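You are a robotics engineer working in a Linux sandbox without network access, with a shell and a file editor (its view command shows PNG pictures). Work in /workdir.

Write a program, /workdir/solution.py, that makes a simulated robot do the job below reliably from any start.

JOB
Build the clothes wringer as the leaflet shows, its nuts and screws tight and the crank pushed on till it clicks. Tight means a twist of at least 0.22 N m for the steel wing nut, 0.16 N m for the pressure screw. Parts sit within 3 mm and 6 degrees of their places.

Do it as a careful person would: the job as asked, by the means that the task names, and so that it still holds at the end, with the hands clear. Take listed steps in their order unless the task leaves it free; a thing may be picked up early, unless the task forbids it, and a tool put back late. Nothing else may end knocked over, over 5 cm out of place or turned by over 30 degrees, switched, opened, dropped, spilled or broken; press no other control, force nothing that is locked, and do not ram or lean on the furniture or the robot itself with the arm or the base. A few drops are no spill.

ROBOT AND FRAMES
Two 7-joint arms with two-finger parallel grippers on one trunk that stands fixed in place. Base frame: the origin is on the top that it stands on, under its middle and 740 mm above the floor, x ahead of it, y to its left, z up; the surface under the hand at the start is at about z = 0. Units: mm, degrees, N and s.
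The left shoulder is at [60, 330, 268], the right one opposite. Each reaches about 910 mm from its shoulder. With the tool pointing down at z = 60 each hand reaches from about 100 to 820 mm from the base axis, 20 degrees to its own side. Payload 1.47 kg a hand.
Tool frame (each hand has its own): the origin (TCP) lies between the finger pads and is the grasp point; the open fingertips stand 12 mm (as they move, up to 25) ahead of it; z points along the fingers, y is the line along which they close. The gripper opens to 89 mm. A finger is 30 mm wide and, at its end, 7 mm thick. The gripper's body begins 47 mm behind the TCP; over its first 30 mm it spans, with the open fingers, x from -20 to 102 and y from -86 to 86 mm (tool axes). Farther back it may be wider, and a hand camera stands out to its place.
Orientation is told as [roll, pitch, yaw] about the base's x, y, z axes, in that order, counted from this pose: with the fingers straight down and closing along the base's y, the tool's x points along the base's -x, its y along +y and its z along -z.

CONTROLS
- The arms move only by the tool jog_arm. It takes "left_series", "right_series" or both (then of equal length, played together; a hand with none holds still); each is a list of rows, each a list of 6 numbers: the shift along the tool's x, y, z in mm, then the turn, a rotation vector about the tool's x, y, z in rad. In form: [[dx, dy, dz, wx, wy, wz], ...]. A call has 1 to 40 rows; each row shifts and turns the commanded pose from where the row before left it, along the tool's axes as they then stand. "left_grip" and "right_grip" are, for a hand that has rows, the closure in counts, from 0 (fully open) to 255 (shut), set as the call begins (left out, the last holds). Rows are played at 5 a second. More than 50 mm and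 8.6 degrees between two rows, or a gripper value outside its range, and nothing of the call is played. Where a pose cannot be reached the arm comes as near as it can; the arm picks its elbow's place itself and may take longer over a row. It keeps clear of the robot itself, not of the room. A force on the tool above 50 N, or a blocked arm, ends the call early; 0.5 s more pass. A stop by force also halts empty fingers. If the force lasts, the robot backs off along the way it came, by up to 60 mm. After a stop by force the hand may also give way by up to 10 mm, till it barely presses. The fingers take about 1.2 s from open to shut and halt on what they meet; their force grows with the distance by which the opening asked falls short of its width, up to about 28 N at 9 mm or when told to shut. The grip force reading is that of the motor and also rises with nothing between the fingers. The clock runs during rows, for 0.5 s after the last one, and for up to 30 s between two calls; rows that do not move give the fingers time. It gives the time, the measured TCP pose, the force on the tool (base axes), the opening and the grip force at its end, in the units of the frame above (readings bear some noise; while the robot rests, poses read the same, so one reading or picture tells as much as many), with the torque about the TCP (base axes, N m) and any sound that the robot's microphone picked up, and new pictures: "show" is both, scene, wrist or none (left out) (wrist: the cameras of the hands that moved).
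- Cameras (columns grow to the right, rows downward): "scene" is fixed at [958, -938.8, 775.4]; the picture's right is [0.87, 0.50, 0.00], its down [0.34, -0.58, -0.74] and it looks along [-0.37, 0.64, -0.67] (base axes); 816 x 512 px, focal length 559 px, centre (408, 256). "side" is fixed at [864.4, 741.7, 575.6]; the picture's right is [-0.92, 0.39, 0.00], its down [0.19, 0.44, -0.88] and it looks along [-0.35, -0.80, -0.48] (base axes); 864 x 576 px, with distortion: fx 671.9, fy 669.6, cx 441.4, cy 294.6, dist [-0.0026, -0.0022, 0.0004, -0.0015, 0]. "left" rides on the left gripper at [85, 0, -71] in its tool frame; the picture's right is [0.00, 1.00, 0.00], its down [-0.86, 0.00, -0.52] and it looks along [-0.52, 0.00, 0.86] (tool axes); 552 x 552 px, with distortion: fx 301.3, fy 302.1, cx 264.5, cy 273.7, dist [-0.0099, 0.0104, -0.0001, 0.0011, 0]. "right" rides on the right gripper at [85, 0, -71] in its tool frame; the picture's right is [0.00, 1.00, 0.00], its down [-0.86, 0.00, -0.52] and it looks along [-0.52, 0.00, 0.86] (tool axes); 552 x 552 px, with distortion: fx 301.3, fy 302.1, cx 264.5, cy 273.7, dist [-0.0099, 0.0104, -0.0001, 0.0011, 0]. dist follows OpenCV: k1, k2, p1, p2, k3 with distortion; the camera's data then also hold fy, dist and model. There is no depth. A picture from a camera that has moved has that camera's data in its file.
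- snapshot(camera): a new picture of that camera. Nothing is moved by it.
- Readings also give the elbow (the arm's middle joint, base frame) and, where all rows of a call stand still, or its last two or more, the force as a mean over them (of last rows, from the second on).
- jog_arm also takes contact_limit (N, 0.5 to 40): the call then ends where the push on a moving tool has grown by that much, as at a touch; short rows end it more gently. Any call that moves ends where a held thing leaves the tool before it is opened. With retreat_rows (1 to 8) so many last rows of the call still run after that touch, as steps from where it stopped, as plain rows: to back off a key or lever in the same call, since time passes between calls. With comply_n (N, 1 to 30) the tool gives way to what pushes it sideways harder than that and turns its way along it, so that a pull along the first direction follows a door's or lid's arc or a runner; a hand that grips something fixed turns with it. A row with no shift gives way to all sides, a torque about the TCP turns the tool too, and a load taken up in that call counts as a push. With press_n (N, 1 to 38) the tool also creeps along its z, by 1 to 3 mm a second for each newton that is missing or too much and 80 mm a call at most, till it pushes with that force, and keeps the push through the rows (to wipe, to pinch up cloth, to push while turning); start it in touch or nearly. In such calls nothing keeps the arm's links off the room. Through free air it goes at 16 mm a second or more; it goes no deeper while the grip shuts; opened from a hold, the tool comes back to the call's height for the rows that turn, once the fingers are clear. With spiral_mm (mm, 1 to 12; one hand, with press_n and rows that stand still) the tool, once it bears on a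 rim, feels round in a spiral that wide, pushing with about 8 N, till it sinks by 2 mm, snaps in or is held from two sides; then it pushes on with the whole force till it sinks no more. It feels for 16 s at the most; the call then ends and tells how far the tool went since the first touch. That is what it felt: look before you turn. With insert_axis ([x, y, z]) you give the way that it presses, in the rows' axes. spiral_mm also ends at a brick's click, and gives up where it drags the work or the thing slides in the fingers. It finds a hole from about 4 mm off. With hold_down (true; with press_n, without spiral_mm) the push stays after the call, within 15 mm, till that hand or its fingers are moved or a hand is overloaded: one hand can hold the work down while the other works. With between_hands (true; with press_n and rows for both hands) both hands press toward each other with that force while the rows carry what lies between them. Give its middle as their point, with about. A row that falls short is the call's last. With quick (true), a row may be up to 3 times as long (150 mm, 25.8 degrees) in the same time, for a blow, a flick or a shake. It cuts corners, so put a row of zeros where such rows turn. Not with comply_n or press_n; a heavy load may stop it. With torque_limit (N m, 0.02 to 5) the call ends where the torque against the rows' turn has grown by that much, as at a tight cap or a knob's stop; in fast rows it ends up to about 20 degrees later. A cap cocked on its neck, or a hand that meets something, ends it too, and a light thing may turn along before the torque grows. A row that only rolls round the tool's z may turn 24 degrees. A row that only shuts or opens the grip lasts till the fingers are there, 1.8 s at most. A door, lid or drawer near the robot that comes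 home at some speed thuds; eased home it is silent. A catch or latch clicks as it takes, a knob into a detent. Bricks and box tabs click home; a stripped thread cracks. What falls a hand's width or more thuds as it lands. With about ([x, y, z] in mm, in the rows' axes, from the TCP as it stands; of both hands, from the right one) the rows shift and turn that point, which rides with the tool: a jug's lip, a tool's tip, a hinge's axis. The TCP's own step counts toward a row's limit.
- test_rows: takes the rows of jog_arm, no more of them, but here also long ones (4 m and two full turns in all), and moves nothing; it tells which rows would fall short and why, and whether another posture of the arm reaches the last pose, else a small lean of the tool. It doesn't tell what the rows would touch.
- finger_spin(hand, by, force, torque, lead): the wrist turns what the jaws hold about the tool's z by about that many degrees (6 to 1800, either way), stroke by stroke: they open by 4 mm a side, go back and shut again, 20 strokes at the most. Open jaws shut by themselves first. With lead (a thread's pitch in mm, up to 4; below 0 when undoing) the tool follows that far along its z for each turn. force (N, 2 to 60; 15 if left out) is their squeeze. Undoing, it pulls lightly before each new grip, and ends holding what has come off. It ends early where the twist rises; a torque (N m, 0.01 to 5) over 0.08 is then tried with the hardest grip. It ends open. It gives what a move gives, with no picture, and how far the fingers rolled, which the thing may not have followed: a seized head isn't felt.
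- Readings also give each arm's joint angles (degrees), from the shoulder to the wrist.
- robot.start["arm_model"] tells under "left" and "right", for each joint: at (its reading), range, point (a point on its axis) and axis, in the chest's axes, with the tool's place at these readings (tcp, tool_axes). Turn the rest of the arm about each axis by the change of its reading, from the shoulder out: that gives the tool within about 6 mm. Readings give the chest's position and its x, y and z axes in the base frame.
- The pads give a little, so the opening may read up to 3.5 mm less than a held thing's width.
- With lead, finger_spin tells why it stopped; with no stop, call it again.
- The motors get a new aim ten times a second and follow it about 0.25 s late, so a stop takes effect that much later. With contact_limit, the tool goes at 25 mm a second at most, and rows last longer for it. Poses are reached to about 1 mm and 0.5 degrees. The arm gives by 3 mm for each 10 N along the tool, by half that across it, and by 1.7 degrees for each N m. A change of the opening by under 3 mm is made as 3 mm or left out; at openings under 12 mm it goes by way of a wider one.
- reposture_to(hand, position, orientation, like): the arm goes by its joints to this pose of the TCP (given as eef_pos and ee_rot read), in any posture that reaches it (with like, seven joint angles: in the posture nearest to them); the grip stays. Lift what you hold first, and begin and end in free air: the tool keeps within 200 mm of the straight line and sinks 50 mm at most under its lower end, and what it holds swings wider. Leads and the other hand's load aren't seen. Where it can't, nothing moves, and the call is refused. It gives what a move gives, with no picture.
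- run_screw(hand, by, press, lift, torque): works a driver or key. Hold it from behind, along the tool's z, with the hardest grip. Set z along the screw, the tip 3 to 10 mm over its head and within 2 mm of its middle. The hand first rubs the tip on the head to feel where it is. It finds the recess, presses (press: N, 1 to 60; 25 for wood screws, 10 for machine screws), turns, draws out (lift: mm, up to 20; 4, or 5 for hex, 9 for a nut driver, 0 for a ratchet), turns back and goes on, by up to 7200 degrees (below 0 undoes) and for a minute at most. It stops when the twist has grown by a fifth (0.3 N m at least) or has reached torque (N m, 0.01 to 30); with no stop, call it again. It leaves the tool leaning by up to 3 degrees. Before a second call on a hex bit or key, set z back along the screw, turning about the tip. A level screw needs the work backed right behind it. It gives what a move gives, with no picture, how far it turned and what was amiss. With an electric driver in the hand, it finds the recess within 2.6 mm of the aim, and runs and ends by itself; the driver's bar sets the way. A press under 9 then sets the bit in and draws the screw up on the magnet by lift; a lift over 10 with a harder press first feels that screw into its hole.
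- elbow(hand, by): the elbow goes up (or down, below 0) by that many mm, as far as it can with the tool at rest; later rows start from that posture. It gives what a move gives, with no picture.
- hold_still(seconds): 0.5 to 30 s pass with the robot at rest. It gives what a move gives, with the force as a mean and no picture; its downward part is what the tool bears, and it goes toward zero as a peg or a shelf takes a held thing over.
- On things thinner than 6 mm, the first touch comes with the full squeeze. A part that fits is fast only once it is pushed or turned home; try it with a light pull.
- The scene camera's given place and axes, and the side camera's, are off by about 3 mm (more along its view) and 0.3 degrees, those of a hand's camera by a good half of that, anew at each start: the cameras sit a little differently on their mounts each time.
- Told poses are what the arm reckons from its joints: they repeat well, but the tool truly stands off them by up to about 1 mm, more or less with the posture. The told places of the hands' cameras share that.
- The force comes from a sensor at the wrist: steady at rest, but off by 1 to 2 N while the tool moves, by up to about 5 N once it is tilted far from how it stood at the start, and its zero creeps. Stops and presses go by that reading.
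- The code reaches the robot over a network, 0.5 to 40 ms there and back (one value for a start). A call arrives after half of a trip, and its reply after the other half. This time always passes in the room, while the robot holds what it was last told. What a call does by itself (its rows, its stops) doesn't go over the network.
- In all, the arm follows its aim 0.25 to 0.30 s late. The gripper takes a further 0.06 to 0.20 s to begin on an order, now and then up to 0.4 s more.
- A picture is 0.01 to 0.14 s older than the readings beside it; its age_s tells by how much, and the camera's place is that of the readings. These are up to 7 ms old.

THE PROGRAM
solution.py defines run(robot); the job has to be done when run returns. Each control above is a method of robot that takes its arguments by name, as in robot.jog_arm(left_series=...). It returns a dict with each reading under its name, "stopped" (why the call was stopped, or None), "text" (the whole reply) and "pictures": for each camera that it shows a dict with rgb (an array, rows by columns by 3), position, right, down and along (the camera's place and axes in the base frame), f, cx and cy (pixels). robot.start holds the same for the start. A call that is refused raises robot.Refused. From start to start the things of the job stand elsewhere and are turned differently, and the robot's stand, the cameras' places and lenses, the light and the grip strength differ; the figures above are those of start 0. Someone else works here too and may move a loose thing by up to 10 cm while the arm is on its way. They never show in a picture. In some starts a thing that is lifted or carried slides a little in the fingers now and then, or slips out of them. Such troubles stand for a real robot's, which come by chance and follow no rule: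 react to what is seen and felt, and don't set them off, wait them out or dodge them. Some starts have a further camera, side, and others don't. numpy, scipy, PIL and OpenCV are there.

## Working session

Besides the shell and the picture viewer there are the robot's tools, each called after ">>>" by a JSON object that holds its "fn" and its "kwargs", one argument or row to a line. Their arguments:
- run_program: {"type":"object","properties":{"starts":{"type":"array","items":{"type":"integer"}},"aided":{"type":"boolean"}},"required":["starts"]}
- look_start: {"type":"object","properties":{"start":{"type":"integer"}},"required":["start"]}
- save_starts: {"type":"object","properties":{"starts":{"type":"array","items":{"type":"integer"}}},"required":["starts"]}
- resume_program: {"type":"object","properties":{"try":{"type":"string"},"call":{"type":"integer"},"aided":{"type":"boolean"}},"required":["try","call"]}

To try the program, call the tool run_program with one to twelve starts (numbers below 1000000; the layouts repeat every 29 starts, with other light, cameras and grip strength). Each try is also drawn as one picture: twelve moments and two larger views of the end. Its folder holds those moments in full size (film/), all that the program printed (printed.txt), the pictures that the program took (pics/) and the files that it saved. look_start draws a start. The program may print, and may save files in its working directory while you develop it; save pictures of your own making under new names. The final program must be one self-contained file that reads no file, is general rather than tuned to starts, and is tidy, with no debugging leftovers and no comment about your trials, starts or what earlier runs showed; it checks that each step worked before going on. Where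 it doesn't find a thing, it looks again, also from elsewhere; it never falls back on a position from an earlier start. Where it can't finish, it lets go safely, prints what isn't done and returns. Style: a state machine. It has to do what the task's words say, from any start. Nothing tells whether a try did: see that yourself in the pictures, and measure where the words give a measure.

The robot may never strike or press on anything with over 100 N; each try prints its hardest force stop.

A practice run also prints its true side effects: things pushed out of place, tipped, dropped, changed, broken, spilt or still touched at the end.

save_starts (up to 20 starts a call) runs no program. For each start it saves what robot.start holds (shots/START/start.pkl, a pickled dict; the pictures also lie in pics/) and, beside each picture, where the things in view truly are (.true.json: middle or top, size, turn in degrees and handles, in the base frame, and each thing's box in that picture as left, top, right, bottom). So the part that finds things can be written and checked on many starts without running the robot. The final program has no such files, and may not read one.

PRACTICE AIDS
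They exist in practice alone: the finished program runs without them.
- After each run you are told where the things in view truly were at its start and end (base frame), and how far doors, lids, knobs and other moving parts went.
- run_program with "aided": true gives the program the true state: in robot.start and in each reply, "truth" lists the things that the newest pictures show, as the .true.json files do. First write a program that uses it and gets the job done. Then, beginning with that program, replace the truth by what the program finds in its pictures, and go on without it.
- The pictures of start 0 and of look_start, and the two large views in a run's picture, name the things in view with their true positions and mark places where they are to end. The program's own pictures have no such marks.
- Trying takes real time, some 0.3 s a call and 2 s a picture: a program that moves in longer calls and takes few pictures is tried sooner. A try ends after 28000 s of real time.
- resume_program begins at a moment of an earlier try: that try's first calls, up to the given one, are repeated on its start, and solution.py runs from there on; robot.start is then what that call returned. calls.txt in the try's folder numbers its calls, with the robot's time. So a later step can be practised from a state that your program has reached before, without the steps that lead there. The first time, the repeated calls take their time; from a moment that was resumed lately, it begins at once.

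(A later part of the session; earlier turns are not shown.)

```bash
cd /workdir; cat dev/p30_parts.py dev/p40_vision.py
```

```text
# ---------------------------------------------------------------- the kit

POST = 118.0
SIDES = (1, -1)
TRAY_FLOOR = 4.0


def frame_shape():
    solids = [box((-140, 140), (-74.6, 74.6), (0, 7.7), 'green')]
    for end in SIDES:
        thick = (end * POST - 11.8, end * POST + 11.8)
        solids += [box((-90, 90), (end * 27.5, end * 31), (7.7, 13.3), 'green'),
                   box(thick, (-13, 13), (7.7, 52), 'green'),
                   Cylinder((end * POST, -end * 19.9), 2.7, 2, 180, 208)]
        for side in SIDES:
            wing = [(side * 26.8, 68), (side * 68, 68), (side * 68, 62), (side * 26.8, 21)]
            solids += [box(thick, (side * 13, side * 26.8), (7.7, 180), 'green'),
                       Prism(wing, 0, end * POST - 5.8, end * POST + 5.8, 'green'),
                       Cylinder((end * POST, side * 53.5), 2.5, 2, 68, 78)]
    return Shape(solids)


def pan_shape():
    walls = [box((-104, 104), (side * 23.6, side * 25), (-10, 10), 'grey') for side in SIDES]
    walls += [box((side * 102.6, side * 104), (-23.6, 23.6), (-10, 10), 'grey') for side in SIDES]
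    return Shape(walls + [box((-102.6, 102.6), (-23.6, 23.6), (-10, -8.6), 'grey')])


def bearing_shape():
    solids = [box((-12.8, 12.8), (-6, 6), (-10, -0.7), 'brass')]
    for side in SIDES:
        solids.append(box((-12.8, 12.8), (side * 6, side * 12.2), (-10, 10), 'brass'))
        for end in SIDES:
            solids.append(box((end * 12.8, end * 16.5), (side * 6, side * 19), (-6.5, 10), 'brass'))
        solids.append(box((side * 12.8, side * 16.5), (-6, 6), (-6.5, -0.7), 'brass'))
    return Shape(solids, spacing=3)


def saddle_shape():
    flanges = [box((end * 12.8, end * 16.5), (-19, 19), (-10, 0.3), 'brown') for end in SIDES]
    return Shape([box((-12.8, 12.8), (-12.4, 12.4), (-14, 0.3), 'brown'), Cylinder((0, 0), 4, 2, 0.3, 13, 'brown')]
                 + flanges, spacing=3)


def roller_shape(cranked):
    solids = [Cylinder((0, 0), 20, 0, -100, 100, 'white')]
    for end in SIDES:
        if cranked:
            solids += [Cylinder((0, 0), 14, 0, end * 100, end * 104.5, 'brass'),
                       Cylinder((0, 0), 12.2, 0, end * 107, end * 129, 'brass')]
        solids.append(Cylinder((0, 0), 5, 0, end * 100, 163 if cranked and end > 0 else end * 136))
    return Shape(solids)


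def plank_shape(half_width, half_height, holes):
    marks = [hole(x, y, side * half_height, radius, side) for x, y, radius in holes for side in SIDES]
    return Shape([box((-130, 130), (-half_width, half_width), (-half_height, half_height), 'wood')], marks)


def bar_shape():
    tongues = [box((end * 105, end * 130), (-12.4, 12.4), (-6, 6), 'green') for end in SIDES]
    return Shape([box((-105, 105), (-16, 16), (-6, 6), 'green')] + tongues)


def nut_shape():
    wings = [Prism([(3, side * 8), (12, side * 18), (19, side * 18), (19, side * 13), (8, side * 5)], 1, -1.75, 1.75)
             for side in SIDES]
    return Shape([Cylinder((0, 0), 8, 2, 0, 8)] + wings, [hole(0, 0, 8, 3)], spacing=2)


def screw_shape():
    return Shape([box((-18, 18), (-3.7, 3.7), (32, 50), 'red'), Cylinder((0, 0), 8, 2, 24.5, 32, 'red'),
                  Cylinder((0, 0), 4, 2, 0, 24.5)], spacing=3)


def crank_shape():
    return Shape([Cylinder((0, 0), 10.6, 0, -18.6, 6.3, 'green'), box((-5, 5), (10, 75.3), (-5, 5), 'green'),
                  Cylinder((70.3, 0), 11, 0, 5.5, 66, 'orange')], spacing=4)


FRAME = frame_shape()
SHAPES = {
    'frame': FRAME,
    'pan': pan_shape(),
    'bearing': bearing_shape(),
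    'plain roller': roller_shape(False),
    'crank roller': roller_shape(True),
    'saddle': saddle_shape(),
    'spring': Shape([Cylinder((0, 0), 8.8, 2, 0, 23.5)], [hole(0, 0, 23.5, 6.4), hole(0, 0, 0, 6.4, -1)], spacing=3),
    'bar': bar_shape(),
    'beam': plank_shape(27, 8, [(end * POST, -end * 20, 3.5) for end in SIDES] + [(end * 58, 0, 4.2) for end in SIDES]),
    'nut': nut_shape(),
    'screw': screw_shape(),
    'board': plank_shape(22, 6, [(end * POST, 0, 3.6) for end in SIDES]),
    'crank': crank_shape(),
}


# ---------------------------------------------------------------- the hand

CAMERA = pose((85, 0, -71), np.array([[0, 1, 0], [-0.8557, 0, -0.5175], [-0.5175, 0, 0.8557]]).T)


def fingertip(opening):
    """How far the fingertips stand ahead of the tool's origin."""
    return float(np.sqrt(55 ** 2 - (opening / 2 - 9) ** 2) - 30.04)


def closure(opening):
    return int(round(np.interp(opening, (0, 3.2, 7.6, 16, 26, 36.8, 46.8, 58, 68, 78.8, 88.8),
                               (255, 245, 230, 210, 180, 150, 120, 90, 60, 30, 0))))


@functools.lru_cache(maxsize=None)
def hand_shape(opening, whole=True):
    """The gripper at an opening in whole mm; if not whole, only as much as its own camera sees."""
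    tip, pad = fingertip(opening), opening / 2
    knuckle = np.interp(opening, (0, 33, 44, 89), (53, 67, 70.5, 87))
    solids = [box((-28, 28), (-48, 48), (-85, -45))]
    for side in SIDES:
        link = [(side * pad, tip - 40), (side * (pad + 22), tip - 40), (side * (pad + 30), tip - 55), (0, -50)]
        solids += [box((-15.5, 15.5), (side * pad, side * (pad + 7)), (tip - 11, tip)),
                   box((-15.5, 15.5), (side * pad, side * (pad + 14)), (tip - 40, tip - 11)),
                   Prism(link[:3] + [(side * min(pad + 4, 20), -47)], 0, -15, 15),
                   box((-8, 8), (side * 30, side * knuckle), (tip - 78, tip - 58))]
    if whole:
        solids += [box((-37, 37), (-48, 48), (-120, -85)), Cylinder((0, 0), 46, 2, -285, -120),
                   box((-57, -31), (-16, 16), (-118, -80)), box((75, 112), (-13, 13), (-96, -62)),
                   box((28, 75), (-13, 13), (-110, -80))]
    return Shape(solids)
# ---------------------------------------------------------------- pictures

# Each paint as ranges of log(red / green), log(green / blue) and brightness.
PAINTS = {
    'green': ((-0.8, -0.22), (0.05, 0.42), (20, 200)),
    'wood': ((-0.02, 0.22), (0.1, 0.48), (120, 300)),
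    'white': ((-0.06, 0.12), (-0.06, 0.24), (90, 300)),
    'grey': ((-0.2, 0.06), (-0.2, 0.12), (40, 300)),
    'brass': ((-0.02, 0.24), (0.04, 1.5), (60, 300)),
    'brown': ((0.26, 0.55), (0.22, 0.75), (55, 235)),
    'orange': ((0.33, 0.7), (0.2, 0.65), (90, 300)),
    'red': ((0.45, 2.0), (-0.15, 0.2), (70, 300)),
    'blue': ((-0.9, -0.12), (-0.95, -0.22), (25, 300)),
}


def sample(image, pixels):
    spots = np.asarray(pixels, np.float32).reshape(-1, pixels.shape[-2], 2)
    values = cv2.remap(image, spots[..., 0], spots[..., 1], cv2.INTER_LINEAR)
    return values.reshape(pixels.shape[:-1] + image.shape[2:])


def edge_field(tone, blur, faint):
    """Edge directions as doubled angles, of length near 1 wherever the contrast is clear."""
    smooth = cv2.GaussianBlur(tone, (0, 0), blur)
    gx, gy = (cv2.Sobel(smooth, cv2.CV_32F, *order, scale=blur / 8) for order in ((1, 0), (0, 1)))
    terms = np.dstack([np.sum(gx * gx - gy * gy, 2), np.sum(2 * gx * gy, 2), np.sum(gx * gx + gy * gy, 2)])
    terms = cv2.GaussianBlur(terms, (0, 0), 0.7 * blur)
    around = cv2.GaussianBlur(terms[..., 2], (0, 0), 1.5 * blur)
    field = terms[..., :2] / (0.6 * terms[..., 2] + 0.4 * around + faint ** 2)[..., None]
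    return 1.3 * field - 0.8 * cv2.GaussianBlur(field, (0, 0), 3 * blur)


def balance(tangents):
    """Weights that keep a few short edges from being outvoted by many parallel ones."""
    weights = np.sum((unit(tangents) @ unit(tangents).T) ** 8, 1) ** -0.6
    return weights / weights.sum()


class View:
    """A hand camera's picture, freed of distortion, and where it was taken."""

    def __init__(self, picture, opening, mount):
        left, _, right = np.linalg.svd(np.array([picture['right'], picture['down'], picture['along']]).T)
        self.told = pose(picture['position'], left @ right)
        self.pose, self.tool = self.told @ mount, self.told @ inverse(CAMERA)
        self.focal, self.centre = picture['f'], np.array([picture['cx'], picture['cy']]) - 0.5
        lens, ideal = (np.array([[self.focal, 0, self.centre[0]], [0, fy, self.centre[1]], [0, 0, 1]])
                       for fy in (picture.get('fy', self.focal), self.focal))
        self.size = np.array(picture['rgb'].shape[1::-1])
        maps = cv2.initUndistortRectifyMap(lens, np.asarray(picture.get('dist', np.zeros(5)), float), None, ideal,
                                           tuple(map(int, self.size)), cv2.CV_32FC1)
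        self.rgb = cv2.remap(np.asarray(picture['rgb'], np.float32), *maps, cv2.INTER_LINEAR,
                             borderMode=cv2.BORDER_REPLICATE)
        self.tone = np.sqrt(self.rgb * 255)
        self.smooth = cv2.GaussianBlur(self.tone, (0, 0), 0.7)
        self.hand = hand_shape(int(np.clip(round(opening), 0, 89)), whole=False)
        self.cache = {}

    def field(self, blur):
        if blur not in self.cache:
            self.cache[blur] = edge_field(self.tone, blur, 3.0)
        return self.cache[blur]

    def paint(self, name):
        """For each pixel, from 0 to 1, how well it agrees with a paint."""
        if name not in self.cache:
            smooth = cv2.GaussianBlur(self.rgb, (0, 0), 1.0) + 2
            red, green, blue = np.log(smooth).transpose(2, 0, 1)
            measures = zip((red - green, green - blue, smooth.max(2)), PAINTS[name], (0.08, 0.1, 25))
            self.cache[name] = np.prod([np.clip(1 + np.minimum(value - low, high - value) / soft, 0, 1)
                                        for value, (low, high), soft in measures], 0).astype(np.float32)
        return self.cache[name]

    def pixels(self, local):
        return self.focal * local[..., :2] / np.maximum(local[..., 2:], 1.0) + self.centre

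    def project(self, points):
        return self.pixels(apply(inverse(self.pose), points))

    def shows(self, points, others=()):
        """Which points lie in the picture with neither the hand nor the other things before them."""
        pixels = self.project(points)
        shown = (apply(inverse(self.pose), points)[:, 2] > 25) & np.all((pixels > 5) & (pixels < self.size - 6), 1)
        for (shape, where), margin in zip([(self.hand, self.tool), *others], itertools.chain([2.0], itertools.repeat(0.3))):
            if shown.any():
                into = inverse(where)
                shown[shown] = ~shape.blocks(apply(into, self.pose[:3, 3]), apply(into, points[shown]), margin)
        return shown

    def edges(self, shape, where, others=()):
        """The shape's visible edge points and tangents, in its own axes."""
        eye = apply(inverse(where), self.pose[:3, 3])
        points, tangents = shape.seen(eye)
        shown = self.shows(apply(where, points), others)
        shown &= np.abs(np.sum(unit(points - eye) * unit(tangents), 1)) < 0.97
        return points[shown], tangents[shown]

    def agreement(self, points, tangents, poses, blur):
        """For each pose of a thing, how well the picture's edges run along its edges, at best 1."""
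        local = inverse(self.pose) @ poses
        turned = local[:, :3, :3].transpose(0, 2, 1)
        spots, ways = points @ turned + local[:, None, :3, 3], tangents @ turned
        dx, dy = np.moveaxis(ways[..., :2] - spots[..., :2] / spots[..., 2:] * ways[..., 2:], -1, 0)
        field = sample(self.field(blur), self.pixels(spots))
        along = (field[..., 0] * (dy * dy - dx * dx) - 2 * field[..., 1] * dx * dy) / (dx * dx + dy * dy + 1e-9)
        return along @ balance(tangents)

    def colour(self, shape, where, others=()):
        """How well the picture shows the thing's paints where it would be."""
        points = apply(where, shape.inner)
        shown = self.shows(points, others)
        if not shown.any():
            return 0.5
        pixels, paints = self.project(points[shown]), shape.paints[shown]
        return float(np.concatenate([sample(self.paint(paint), pixels[paints == paint]) for paint in set(paints)]).mean())

    def constraints(self, shape, where, reach, others=()):
        """Rows that tie small moves of the thing and of the camera to the edges found within reach (px)."""
        points, tangents = self.edges(shape, where, others)
        if len(points) < 6:
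            return np.zeros((0, 12)), np.zeros(0)
        local = inverse(self.pose) @ where
        spots, ways = apply(local, points), tangents @ local[:3, :3].T
        slope = spots[:, :2] / spots[:, 2:]
        along = unit(ways[:, :2] - slope * ways[:, 2:])
        across = np.c_[-along[:, 1], along[:, 0]]
        steps = np.arange(-reach - 1, reach + 1.01, 0.5)
        line = self.pixels(spots)[:, None] + steps[:, None] * across[:, None]
        profile = sum(sample(self.smooth, line + shift * along[:, None]) for shift in (-1, 0, 1)) / 3
        contrast = np.linalg.norm(profile[:, 2:] - profile[:, :-2], axis=2)
        before, here, after = contrast[:, :-2], contrast[:, 1:-1], contrast[:, 2:]
        peaks = np.where((here >= before) & (here > after), here * np.exp(-0.8 * (steps[2:-2] / reach) ** 2), 0)
        best = np.arange(len(points)), peaks.argmax(1)
        bend = np.minimum(before[best] - 2 * here[best] + after[best], -1e-6)
        offset = steps[2:-2][best[1]] + np.clip(0.25 * (before[best] - after[best]) / bend, -0.5, 0.5)
        weight = np.clip((np.where(peaks[best] > 0, here[best], 0) - 3) / 10, 0, 1)
        weight *= np.clip(1 - (offset / (reach + 0.5)) ** 2, 0, 1) ** 2 / (1 + (offset / max(0.5, reach / 3)) ** 2)
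        weight = np.sqrt(weight * min(1.0, 60 / len(points))) / 0.5
        pull = self.focal / spots[:, 2:] * np.c_[across, -np.sum(across * slope, 1)]
        own = pull @ local[:3, :3]
        return np.c_[own, np.cross(points, own), -pull, -np.cross(spots, pull)] * weight[:, None], offset * weight


def spread(x, y, z, roll, pitch, yaw):
    """How uncertain a pose is along and about its own axes, from mm and degrees."""
    return np.r_[x, y, z, np.radians([roll, pitch, yaw])]


def twists(steps):
    poses = np.tile(np.eye(4), (len(steps), 1, 1))
    poses[:, :3, 3], poses[:, :3, :3] = steps[:, :3], Rotation.from_rotvec(steps[:, 3:]).as_matrix()
    return poses


def align(view, shape, where, doubt, others=()):
    """Searches the poses about a guess for the one whose edges agree best with the picture."""
    points, tangents = view.edges(shape, where, others)
    if len(points) < 8:
        return where
    every = len(points) // 120 + 1
    points, tangents, random = points[::every], tangents[::every], np.random.default_rng(0)
    parents = np.zeros((1, 6))
    for blur, scale, count in ((2.5, 1.0, 700), (2.5, 0.4, 300), (1.0, 0.2, 300), (1.0, 0.08, 200)):
        steps = np.vstack([parents, parents[random.integers(len(parents), size=count)]
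                           + random.normal(size=(count, 6)) * scale])
        scores = view.agreement(points, tangents, where @ twists(steps * doubt), blur) - 0.006 * np.sum(steps ** 2, 1)
        parents = steps[np.argsort(-scores)[:12]]
    return where @ twist(parents[0] * doubt)


def refine(views, shape, where, prior, doubt, others=(), reaches=(2.5, 2.0, 1.5, 1.5)):
    """Fits a pose to the edges in the pictures, drawn toward a prior of the given doubt."""
    for reach in reaches:
        normal, right = np.diag(doubt ** -2.0), -untwist(inverse(prior) @ where) / doubt ** 2
        for view in views:
            rows, offsets = view.constraints(shape, where, reach, others)
            normal, right = normal + rows[:, :6].T @ rows[:, :6], right + rows[:, :6].T @ offsets
        where = where @ twist(np.linalg.solve(normal, right))
    return where


def likeness(view, shape, where, others=()):
    """From 0 to 1, how much the picture shows this thing at this pose; None if it is mostly out of sight."""
    points, tangents = view.edges(shape, where, others)
    if len(points) < max(8, 0.2 * len(shape.seen(apply(inverse(where), view.pose[:3, 3]))[0])):
        return None
    edges = float(view.agreement(points, tangents, where[None], 1.0)[0])
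    return edges * (0.5 + 0.5 * view.colour(shape, where, others)) if len(shape.inner) else edges


def track(view, shape, guess, doubt, others=()):
    """The pose near a guess at which the picture shows the thing, and its likeness there."""
    where = refine([view], shape, align(view, shape, guess, doubt, others), guess, doubt, others)
    return where, likeness(view, shape, where, others) or 0.0


def calibrate(views, frame, others=()):
    """Fits a camera's seat on its hand together with the frame's pose, from pictures taken all round."""
    mount, level = np.zeros(6), frame
    doubt = np.r_[spread(20, 20, 0.7, 0.15, 0.15, 5), spread(1.5, 1.5, 2.2, 0.2, 0.2, 0.2)]
    for reach in (5, 4, 3, 2.5, 2, 1.5, 1.5):
        normal, right = np.diag(doubt ** -2.0), -np.r_[untwist(inverse(level) @ frame), mount] / doubt ** 2
        for view in views:
            view.pose = view.told @ twist(mount)
            rows, offsets = view.constraints(FRAME, frame, reach, others)
            normal, right = normal + rows.T @ rows, right + rows.T @ offsets
        step = np.linalg.solve(normal, right)
        frame, mount = frame @ twist(step[:6]), mount + step[6:]
    for view in views:
        view.pose = view.told @ twist(mount)
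    return twist(mount), frame


def sweep(view, shape, lying, centre, half_span, period, count):
    """Slides and turns the thing's outline over a top view of the table; gives the poses that agree best."""
    points, tangents = shape.seen(apply(inverse(lying), (0, 0, 1e4)))
    points, tangents = apply(lying, points), tangents @ lying[:3, :3].T
    lengths = np.linalg.norm(tangents[:, :2], axis=1)
    nearness = np.exp(-((points[:, 2, None] - points[:, 2]) / 6) ** 2)
    height = points[np.argmax(nearness @ lengths), 2]
    level = (lengths > 0.3) & (np.abs(points[:, 2] - height) < 12)
    weights = balance(tangents[level, :2]) * np.sqrt(lengths[level])
    points, tangents = points[level, :2] @ (1, 1j), unit(tangents[level, :2]) @ (1, 1j)
    inner = apply(lying, shape.inner)[:, :2] @ (1, 1j)
    radius = np.abs(points).max()
    cell = float(np.clip(radius / 16, 1.0, 2.5))
    size = cv2.getOptimalDFTSize(int(2 * (half_span + radius) / cell))
    axis = (np.arange(size) - size // 2) * cell
    ground = np.dstack([*np.meshgrid(centre[0] + axis, centre[1] + axis), np.full((size, size), height)])
    pixels = view.project(ground)
    inside = cv2.erode(np.all((pixels > 2) & (pixels < view.size - 3), 2).astype(np.uint8), np.ones((7, 7)))
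    field = edge_field(sample(view.smooth, pixels), 1.0, 4.0) * inside[..., None]
    layers = [(fft.fft2(field[..., 0] + 1j * field[..., 1]), points, -tangents ** 2 * weights / weights.sum(), 2)]
    for paint in set(shape.paints):
        mine = inner[shape.paints == paint]
        layers.append((fft.fft2(sample(view.paint(paint), pixels) - 1), mine, np.full(len(mine), 0.5 / len(inner)), 0))
    yaws = np.linspace(0, period, max(1, int(np.radians(period) * radius / (2.5 * cell))), endpoint=False)
    scores = np.empty((len(yaws), size, size), np.float32)
    for index, turn in enumerate(np.exp(1j * np.radians(yaws))):
        total = 0
        for spectrum, spots, weights, power in layers:
            stamp, cells = np.zeros((size, size), np.complex64), np.round(spots * turn / cell)
            np.add.at(stamp, (cells.imag.astype(int), cells.real.astype(int)), weights * turn ** power)
            total = total + spectrum * np.conj(fft.fft2(stamp))
        scores[index] = fft.ifft2(total).real
    scores[:, np.abs(axis) > half_span] = scores[:, :, np.abs(axis) > half_span] = -1
    found, near = [], int(np.ceil(max(5.0, 0.15 * radius) / cell))
    for _ in range(count):
        index, row, column = np.unravel_index(scores.argmax(), scores.shape)
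        found.append((float(scores[index, row, column]), flat(*ground[row, column, :2], 0, yaws[index]) @ lying))
        scores[np.abs(wrap(yaws - yaws[index], period)) < 25,
               max(row - near, 0):row + near + 1, max(column - near, 0):column + near + 1] = -1
    return found
```

```bash
cd /workdir; cat dev/p50_arm.py dev/p60_plan.py
```

```text
# ---------------------------------------------------------------- the arms

class Setback(Exception):
    """A step did not work out as it should."""


def upright(position, yaw, pitch=0.0):
    """A tool pose with the fingers down, pitched so that the camera looks more steeply."""
    return pose(position, rot(Z, yaw) @ rot(Y, pitch) @ DOWN)


def lean_and_yaw(tool):
    """Splits a tool's orientation into its lean from straight down (rotation vector) and its yaw."""
    axis = np.cross(-Z, tool[:3, 2])
    lean = unit(axis) * np.arctan2(np.linalg.norm(axis), -tool[2, 2])
    return lean, yaw_of(Rotation.from_rotvec(-lean).as_matrix() @ tool[:3, :3] @ DOWN)


def paced(poses, pace, turn):
    """Takes poses from a finely drawn path at most `pace` mm and `turn` degrees apart, easing in and out."""
    steps = np.array([untwist(inverse(a) @ b) for a, b in zip(poses, poses[1:])])
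    effort = np.maximum(np.linalg.norm(steps[:, :3], axis=1) / pace,
                        np.degrees(np.linalg.norm(steps[:, 3:], axis=1)) / turn)
    marks = np.r_[0, np.cumsum(effort + 1e-9)]
    ramp = max(1.0, pace / 10)
    for count in itertools.count(1):
        speeds = np.minimum(1, np.minimum(np.arange(1, count + 1), np.arange(count, 0, -1)) / ramp)
        if speeds.sum() >= marks[-1] - 1e-6:
            break
    places = np.interp(np.cumsum(speeds) / speeds.sum() * marks[-1], marks, np.arange(len(marks)))
    indices = np.minimum(places.astype(int), len(steps) - 1)
    return [poses[i] @ twist(steps[i] * (place - i)) for i, place in zip(indices, places)]


class Chain:
    """An arm's joints, to tell beforehand whether and how it reaches a pose with its elbow up."""

    def __init__(self, model, chest):
        self.at, self.limits = np.array(model['at']), np.array(model['range'])
        self.axes, self.points = unit(model['axis']) @ chest[:3, :3].T, apply(chest, model['point'])
        self.tool = chest @ pose(model['tcp'], np.array(model['tool_axes']).T)
        self.shoulder = self.points[0]

    def forward(self, angles):
        """The tool's pose, and each joint's axis and point."""
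        turns = Rotation.from_rotvec(self.axes * np.radians(angles - self.at)[:, None]).as_matrix()
        moved, axes, points = np.eye(4), [], []
        for turn, axis, point in zip(turns, self.axes, self.points):
            axes.append(moved[:3, :3] @ axis)
            points.append(apply(moved, point))
            moved = moved @ pose(point - turn @ point, turn)
        return moved @ self.tool, np.array(axes), np.array(points)

    def bearing(self, tool):
        """The direction of the wrist from the shoulder."""
        wrist = apply(tool, (0, 0, -247)) - self.shoulder
        return float(np.degrees(np.arctan2(wrist[1], wrist[0])))

    def wound_yaw(self, tool):
        """The tool's yaw, counted so that going evenly between two values never crosses the wrist's stop."""
        return self.bearing(tool) + (lean_and_yaw(tool)[1] - self.bearing(tool)) % 360

    def stretch(self, tool):
        """How much of its length the arm needs."""
        wrist = apply(tool, (0, 0, -247)) - self.shoulder
        return float(np.hypot(np.hypot(*wrist[:2]) + 76 * tool[2, 2], wrist[2]) / 649)

    def solve(self, tool):
        """The joint angles for a pose, or None if it is out of reach or near a joint's stop."""
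        wound = self.wound_yaw(tool) - self.bearing(tool)
        if self.stretch(tool) > 0.965 or not 15 < wound < 345:
            return None
        angles = np.array([0.0, 15, 0, 85, 0, 70, 0])
        now, axes, _ = self.forward(angles)
        angles[0] = axes[0, 2] * (self.bearing(tool) - self.bearing(now))
        angles[6] = axes[6, 2] * (wound - self.wound_yaw(now) + self.bearing(now))
        free = [0, 1, 3, 4, 5, 6]
        for _ in range(25):
            now, axes, points = self.forward(angles)
            miss = np.r_[(tool - now)[:3, 3] / 300, Rotation.from_matrix(tool[:3, :3] @ now[:3, :3].T).as_rotvec()]
            if np.linalg.norm(miss) < 3e-3:
                within = np.all((angles > self.limits[:, 0] + 12) & (angles < self.limits[:, 1] - 12))
                return angles if within and angles[5] > 12 and abs(angles[4]) < 100 else None
            rates = np.c_[np.cross(axes, now[:3, 3] - points) / 300, axes][free].T
            step = np.degrees(np.linalg.solve(rates.T @ rates + 1e-4 * np.eye(6), rates.T @ miss))
            angles[free] += step * min(1.0, 25 / np.abs(step).max())
        return None


class Arm:
    """One arm with its gripper and camera; `aim` is the pose that it was last told."""

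    def __init__(self, robot, side, readings):
        self.robot, self.side, self.readings = robot, side, readings
        chest = pose(readings['chest position'], np.array(readings['chest axes']).T)
        self.chain = Chain(readings['arm_model'][side], chest)
        self.aim, self.mount = self.pose, np.eye(4)
        self.load, self.told_opening = None, self.opening

    def read(self, name):
        return np.array(self.readings[f'{self.side}_{name}'], float)

    @property
    def pose(self):
        return pose(self.read('eef_pos'), Rotation.from_euler('xyz', self.read('ee_rot'), degrees=True).as_matrix() @ DOWN)

    @property
    def opening(self):
        return float(self.read('grip_width'))

    @property
    def wrench(self):
        """Force and torque on the tool, in the base's axes."""
        averaged = f'{self.side}_mean force' in self.readings
        return np.r_[self.read('mean force' if averaged else 'ft_force'), self.read('wrist_torque')]

    def call(self, control, **arguments):
        reply = getattr(self.robot, control)(**arguments)
        for key in [key for key in self.readings if key.endswith('mean force')]:
            del self.readings[key]
        self.readings.update(reply)
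        return reply

    def play(self, poses, opening=None, rest=0, **options):
        """Goes through the poses and stays for `rest` rows; tells why it was stopped, if it was."""
        poses = list(poses) + [poses[-1] if len(poses) else self.aim] * rest
        if opening is not None:
            options[f'{self.side}_grip'], self.told_opening = closure(opening), opening
        for first in range(0, len(poses), 40):
            some = poses[first:first + 40]
            rows = [np.round(untwist(inverse(a) @ b), 6).tolist() for a, b in zip([self.aim] + some, some)]
            stopped = self.call('jog_arm', **{f'{self.side}_series': rows}, **options)['stopped']
            self.aim = self.pose if stopped or 'press_n' in options else some[-1]
            if stopped:
                return stopped
        return None

    def line(self, goal, pace=30.0, turn=7.0, **options):
        way = untwist(inverse(self.aim) @ goal)
        path = [self.aim @ twist(way * share) for share in np.linspace(0, 1, 9)]
        return self.play(paced(path, pace, turn), **options)

    def shift(self, offset, **options):
        return self.line(shifted(self.aim, np.asarray(offset, float)), **options)

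    def grip(self, opening):
        """Opens or shuts the fingers on the spot and waits for them."""
        self.play([], opening, rest=4 + int(abs(opening - self.opening) / 14))

    def settle(self, goal, within=0.25):
        """Brings the measured pose onto the goal in free air, against the joints' friction."""
        for _ in range(5):
            distance, angle = gap(self.pose, goal)
            if distance < within and angle < within / 2:
                return
            self.line(self.aim @ inverse(self.pose) @ goal, pace=8.0, rest=2)

    def travel(self, goal, ceiling, opening=None):
        """Goes to a pose over everything in the way; ceiling(points) is the height that the points must keep."""
        start, body = self.aim, hand_shape(int(max(self.told_opening, self.opening, opening or 0))).skin[::3]
        if self.load:
            body = np.vstack([body, apply(self.load[1], self.load[0].skin)])
        ends = [np.r_[end[:3, 3], lean_and_yaw(end)[0], self.chain.wound_yaw(end)] for end in (start, goal)]
        ways = np.linspace(*ends, 40)
        path = [pose(way[:3], Rotation.from_rotvec(way[3:6]).as_matrix() @ rot(Z, way[6]) @ DOWN) for way in ways]
        needs = np.array([way[2] + np.max(ceiling(spots) - spots[:, 2])
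                          for way, spots in zip(ways, (apply(tool, body) for tool in path))])
        stride = max(np.linalg.norm(ways[1, :2] - ways[0, :2]), 2 * abs(ways[1, 6] - ways[0, 6]), 0.5)
        apart = np.maximum(np.abs(np.arange(40)[:, None] - np.arange(40)) - 1, 0) * stride
        heights = np.maximum(ways[:, 2], np.max(needs - 1.5 * apart, 1))
        path = [start] + [shifted(tool, Z * (height - tool[2, 3])) for tool, height in zip(path, heights)] + [goal]
        stopped = self.play(paced(path, 32.0 if self.load else 45.0, 7.5), opening, rest=2)
        if not stopped and gap(self.pose, goal)[0] > 3:
            self.aim = self.pose
            stopped = self.line(goal, rest=2)
        if stopped or gap(self.pose, goal)[0] > 5 or gap(self.pose, goal)[1] > 2:
            self.aim = self.pose
            raise Setback(f'the {self.side} arm did not arrive: {stopped or "it fell short"}')

    def unwind(self, goal):
        """Goes by its joints to a pose in free air, with the elbow up and the wrist unwound."""
        orientation = Rotation.from_matrix(goal[:3, :3] @ DOWN).as_euler('xyz', degrees=True)
        self.call('reposture_to', hand=self.side, position=goal[:3, 3].tolist(), orientation=orientation.tolist(),
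                  like=self.chain.solve(goal).tolist())
        self.aim = self.pose

    def look(self):
        picture = self.robot.snapshot(camera=self.side)['pictures'][self.side]
        return View(picture, self.opening, self.mount)
# ---------------------------------------------------------------- how parts are taken and where they go

@dataclass
class Grip:
    """The tool's pose in a part's axes, the part's width there, and how reluctantly the grip is chosen."""
    pose: np.ndarray
    width: float
    cost: float


def grips(closing, width, places, pitches=(0,), cost=0.0):
    """Grips closing along the part's x or y, for each (offset, fingertip height, cost) and each pitch."""
    aside, found = np.cross(Z, closing), []
    for (offset, height, extra), pitch, sign in itertools.product(places, pitches, SIDES):
        for side, way in itertools.product(SIDES if offset else (1,), SIDES if pitch else (1,)):
            fingers = rot(closing, way * pitch) @ -Z
            axes = np.array([np.cross(sign * closing, fingers), sign * closing, fingers]).T
            tip = aside * side * offset + Z * (height + 15.5 * np.sin(np.radians(pitch)))
            found.append(Grip(pose(tip - fingers * fingertip(width), axes), width, cost + extra + pitch / 12))
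    return found


@dataclass
class Kind:
    """A sort of part: how many there are, how it lies and looks, and how it can be held."""
    count: int
    rest: float
    period: float
    usual: float
    doubt: np.ndarray
    grips: list


ROLLER_GRIPS = grips(Y, 40, [(22, -9, 0), (30, -9, 0.5), (0, -9, 0)], (0, 14))
KINDS = {
    'frame': Kind(1, 0, 180, 0.46, spread(12, 5, 0.7, 0.2, 0.2, 1.5), []),
    'beam': Kind(1, 22, 180, 1.0, spread(5, 3, 2, 2, 0.7, 1), grips(Y, 54, [(0, -5, 0), (20, -5, 1)], (0, 10))),
    'board': Kind(2, 20, 180, 0.88, spread(6, 4, 3, 7, 2, 1.5), grips(Y, 44, [(0, -5, 0), (20, -5, 1)], (0, 10))),
    'bar': Kind(1, 20, 180, 0.77, spread(5, 3, 2, 2, 0.7, 1), grips(Y, 32, [(0, -6, 0), (20, -6, 1)], (0, 10))),
    'pan': Kind(1, 14, 180, 0.55, spread(6, 3, 1.5, 1, 0.7, 1), grips(Y, 50, [(22, -1, 0), (32, -1, 0.5)], (0, 10))),
    'plain roller': Kind(1, 24, 180, 0.78, spread(6, 3, 1.5, 0.01, 0.7, 1), ROLLER_GRIPS),
    'crank roller': Kind(1, 24, 360, 0.63, spread(6, 3, 1.5, 0.01, 0.7, 1), ROLLER_GRIPS),
    'crank': Kind(1, 14.7, 360, 0.6, spread(3, 3, 1, 1, 1, 2), []),
    'bearing': Kind(2, 14, 180, 0.42, spread(2.5, 2.5, 1, 1.5, 1.5, 5), grips(X, 33, [(15, 1, 0), (0, 1, 1)], (0, 12))),
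    'saddle': Kind(2, 18, 180, 0.41, spread(2.5, 2.5, 1, 1.5, 1.5, 5), grips(X, 33, [(15, -8, 0), (0, -8, 0.5)], (0, 12))),
    'screw': Kind(2, 4, 180, 0.42, spread(3, 3, 1, 1, 1, 6), grips(Y, 7.4, [(0, 35, 0)])),
    'nut': Kind(2, 4, 180, 0.43, spread(2, 2, 1, 1, 1, 7), grips(Y, 3.5, [(0, 12.5, 0)])),
    'spring': Kind(2, 4, 1, 0.63, spread(2, 2, 1, 1, 1, 0.01), grips(X, 17.5, [(0, 17.5, 0)]) + grips(Y, 17.5, [(0, 17.5, 0)])),
}


@dataclass
class Step:
    """A leaflet step for one part. Its place is in the frame's axes; heights are counted from that place."""
    name: str
    kind: str
    place: tuple
    yaws: tuple
    entry: float
    fall: float = 0.0

    @property
    def goals(self):
        return [flat(*self.place, yaw) for yaw in self.yaws]


EITHER_WAY, ANY_WAY = (0, 180), tuple(range(0, 360, 30))
ENDS = (('right', -1), ('left', 1))
STEPS = [
    Step('drip pan', 'pan', (0, 0, 17.7), EITHER_WAY, 172),
    *[Step(f'{name} bearing', 'bearing', (end * POST, 0, 62), EITHER_WAY, 128, 80) for name, end in ENDS],
    Step('plain roller', 'plain roller', (0, 0, 66.3), EITHER_WAY, 25),
    Step('crank roller', 'crank roller', (0, 0, 106.3), (0,), 79),
    *[Step(f'{name} saddle', 'saddle', (end * POST, 0, 132.5), EITHER_WAY, 61.5, 25) for name, end in ENDS],
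    *[Step(f'{name} spring', 'spring', (end * POST, 0, 132.8), ANY_WAY, 47, 36) for name, end in ENDS],
    Step('pressure bar', 'bar', (0, 0, 162.3), EITHER_WAY, 23.7),
    Step('top beam', 'beam', (0, 0, 188), EITHER_WAY, 28),
]


@dataclass(eq=False)
class Thing:
    """A part that has been seen. Once it is built in, `seat` is its pose in the frame's axes."""
    kind: str
    pose: np.ndarray
    seat: np.ndarray = None

    @property
    def shape(self):
        return SHAPES[self.kind]


@dataclass
class Plan:
    """Which arm takes a part by which grip to which pose in the frame, and how far above it lets go."""
    arm: object
    grip: Grip
    goal: np.ndarray
    release: float


def clearance(shape, where, others):
    """The least gap between a shape and the others, negative where they overlap; at most 20 mm."""
    least = 20.0
    for other, there in others:
        for a, b, into in ((shape, other, inverse(there) @ where), (other, shape, inverse(where) @ there)):
            points = apply(into, a.skin)
            points = points[np.all((points > b.low - least) & (points < b.high + least), 1)]
            if len(points):
                least = min(least, float(b.depth(points).min()))
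    return least


class Bench:
    """What is known of the table: the frame, the parts and the room around them."""

    def __init__(self, frame):
        self.frame, self.things = frame, []

    def set_frame(self, frame):
        self.frame = frame
        for thing in self.things:
            if thing.seat is not None:
                thing.pose = frame @ thing.seat

    def built(self, but=None):
        return [(thing.shape, thing.pose) for thing in self.things if thing.seat is not None and thing is not but]

    def solids(self, but=None):
        return [(FRAME, self.frame)] + [(thing.shape, thing.pose) for thing in self.things if thing is not but]

    def leaflet(self, points):
        """The height of the room that is left to the leaflet on its stand, beside and behind the frame."""
        beside = points[:, 1] > self.frame[1, 3] + 100
        return np.where(beside & (points[:, 0] > 100), np.clip((350 - points[:, 0]) * 1.75, 0, 285), 0)

    def ceiling(self, points):
        """The height above which points can be moved about freely."""
        x, y, _ = np.abs(apply(inverse(self.frame), points)).T
        top = np.where((x < 155) & (y < 50), 262, np.where((x < 250) & (y < 100), 135, 75))
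        return np.maximum(top, self.leaflet(points + (-20, 20, 0)) + 15)

    def room_for(self, tool, opening, but, margin):
        """Whether the hand at this pose keeps clear of the table, the room and all parts but one."""
        hand = hand_shape(int(round(opening)))
        skin = apply(tool, hand.skin)
        if np.any(skin[:, 2] < self.leaflet(skin) + 1.5) or skin[:, 1].max() > self.frame[1, 3] + 620:
            return False
        return clearance(hand, tool, self.solids(but)) > margin

    def sightings(self, view, kind, centre, half_span, count=6):
        """The likeliest poses of a kind of part in a picture, each with its likeness as a share of the usual."""
        sort, shape, found = KINDS[kind], SHAPES[kind], []
        hiding = [(FRAME, self.frame)] + self.built()
        guesses = sweep(view, shape, pose((0, 0, sort.rest)), centre, half_span, sort.period, count)
        for score, guess in guesses:
            if score > 0.1:
                where, likely = track(view, shape, guess, sort.doubt, hiding)
                found.append((likely / sort.usual, Thing(kind, where)))
        return found

    def take_in(self, sightings, least):
        """Adds the best sightings, large parts first, that are still missing and overlap nothing known."""
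        for likely, thing in sorted(sightings, key=lambda item: (np.ptp(item[1].shape.corners) < 70, -item[0])):
            missing = sum(known.kind == thing.kind for known in self.things) < KINDS[thing.kind].count
            if missing and likely > least and not self.occupied(thing):
                self.things.append(thing)

    def occupied(self, thing):
        def within(a, here, b, there):
            points = apply(inverse(there) @ here, a.skin)
            inside = np.all((points[:, :2] > b.low[:2]) & (points[:, :2] < b.high[:2]), 1)
            return np.mean(inside & (b.depth(points) < 5))
        return any(max(within(thing.shape, thing.pose, *other), within(*other, thing.shape, thing.pose)) > 0.15
                   for other in self.solids(thing))


def strain(arm, tool):
    """How awkward a pose is for an arm: far out, across the table, or with the wrist near its stop."""
    wound = arm.chain.wound_yaw(tool) - arm.chain.bearing(tool)
    across = max(0.0, -np.sign(arm.chain.shoulder[1]) * tool[1, 3])
    return (max(0.0, arm.chain.stretch(tool) - 0.8) * 12) ** 2 + across / 200 + (abs(wound - 180) / 160) ** 4


def approach_opening(grip):
    return min(88.0, grip.width + 14)


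def parting_opening(grip):
    return max(grip.width + 6, 13.0)


def can_pick(bench, arm, thing, grip):
    tool = thing.pose @ grip.pose
    way = [tool] + [shifted(tool @ pose((0, 0, -30)), Z * lift) for lift in (0, 40, 80)]
    return (tool[2, 2] < -0.55 and all(arm.chain.solve(at) is not None for at in (way[0], way[-1]))
            and all(bench.room_for(at, approach_opening(grip), thing, 1.5) for at in way))


def release_height(bench, arm, thing, tool, opening, step):
    """The least height above a part's place at which the hand can let go of it, or None."""
    top = shifted(tool, Z * (step.entry + 25))
    if tool[2, 2] > -0.55 or arm.chain.solve(top) is None or arm.chain.solve(tool) is None:
        return None
    for lift in np.arange(0, step.fall + 1, 1.0 if step.fall < 40 else 3.0):
        if bench.room_for(shifted(tool, Z * lift), opening, thing, 1.2):
            higher = np.arange(lift + 15, step.entry + 40, 15)
            return float(lift) if all(bench.room_for(shifted(tool, Z * h), opening, thing, 2) for h in higher) else None
    return None


def make_plan(bench, arms, thing, step):
    """The easiest way to take a part straight to its place, or None."""
    options = [(grip.cost + strain(arm, thing.pose @ grip.pose) + strain(arm, bench.frame @ goal @ grip.pose),
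                arm, grip, goal) for arm in arms for grip in KINDS[thing.kind].grips for goal in step.goals]
    best, lowest, pickable = None, np.inf, {}
    for cost, arm, grip, goal in sorted(options, key=lambda option: option[0]):
        if cost >= lowest:
            break
        if (arm.side, id(grip)) not in pickable:
            pickable[arm.side, id(grip)] = can_pick(bench, arm, thing, grip)
        if pickable[arm.side, id(grip)]:
            release = release_height(bench, arm, thing, bench.frame @ goal @ grip.pose, parting_opening(grip), step)
            if release is not None and cost + release / 25 < lowest:
                best, lowest = Plan(arm, grip, goal, release), cost + release / 25
    return best
```

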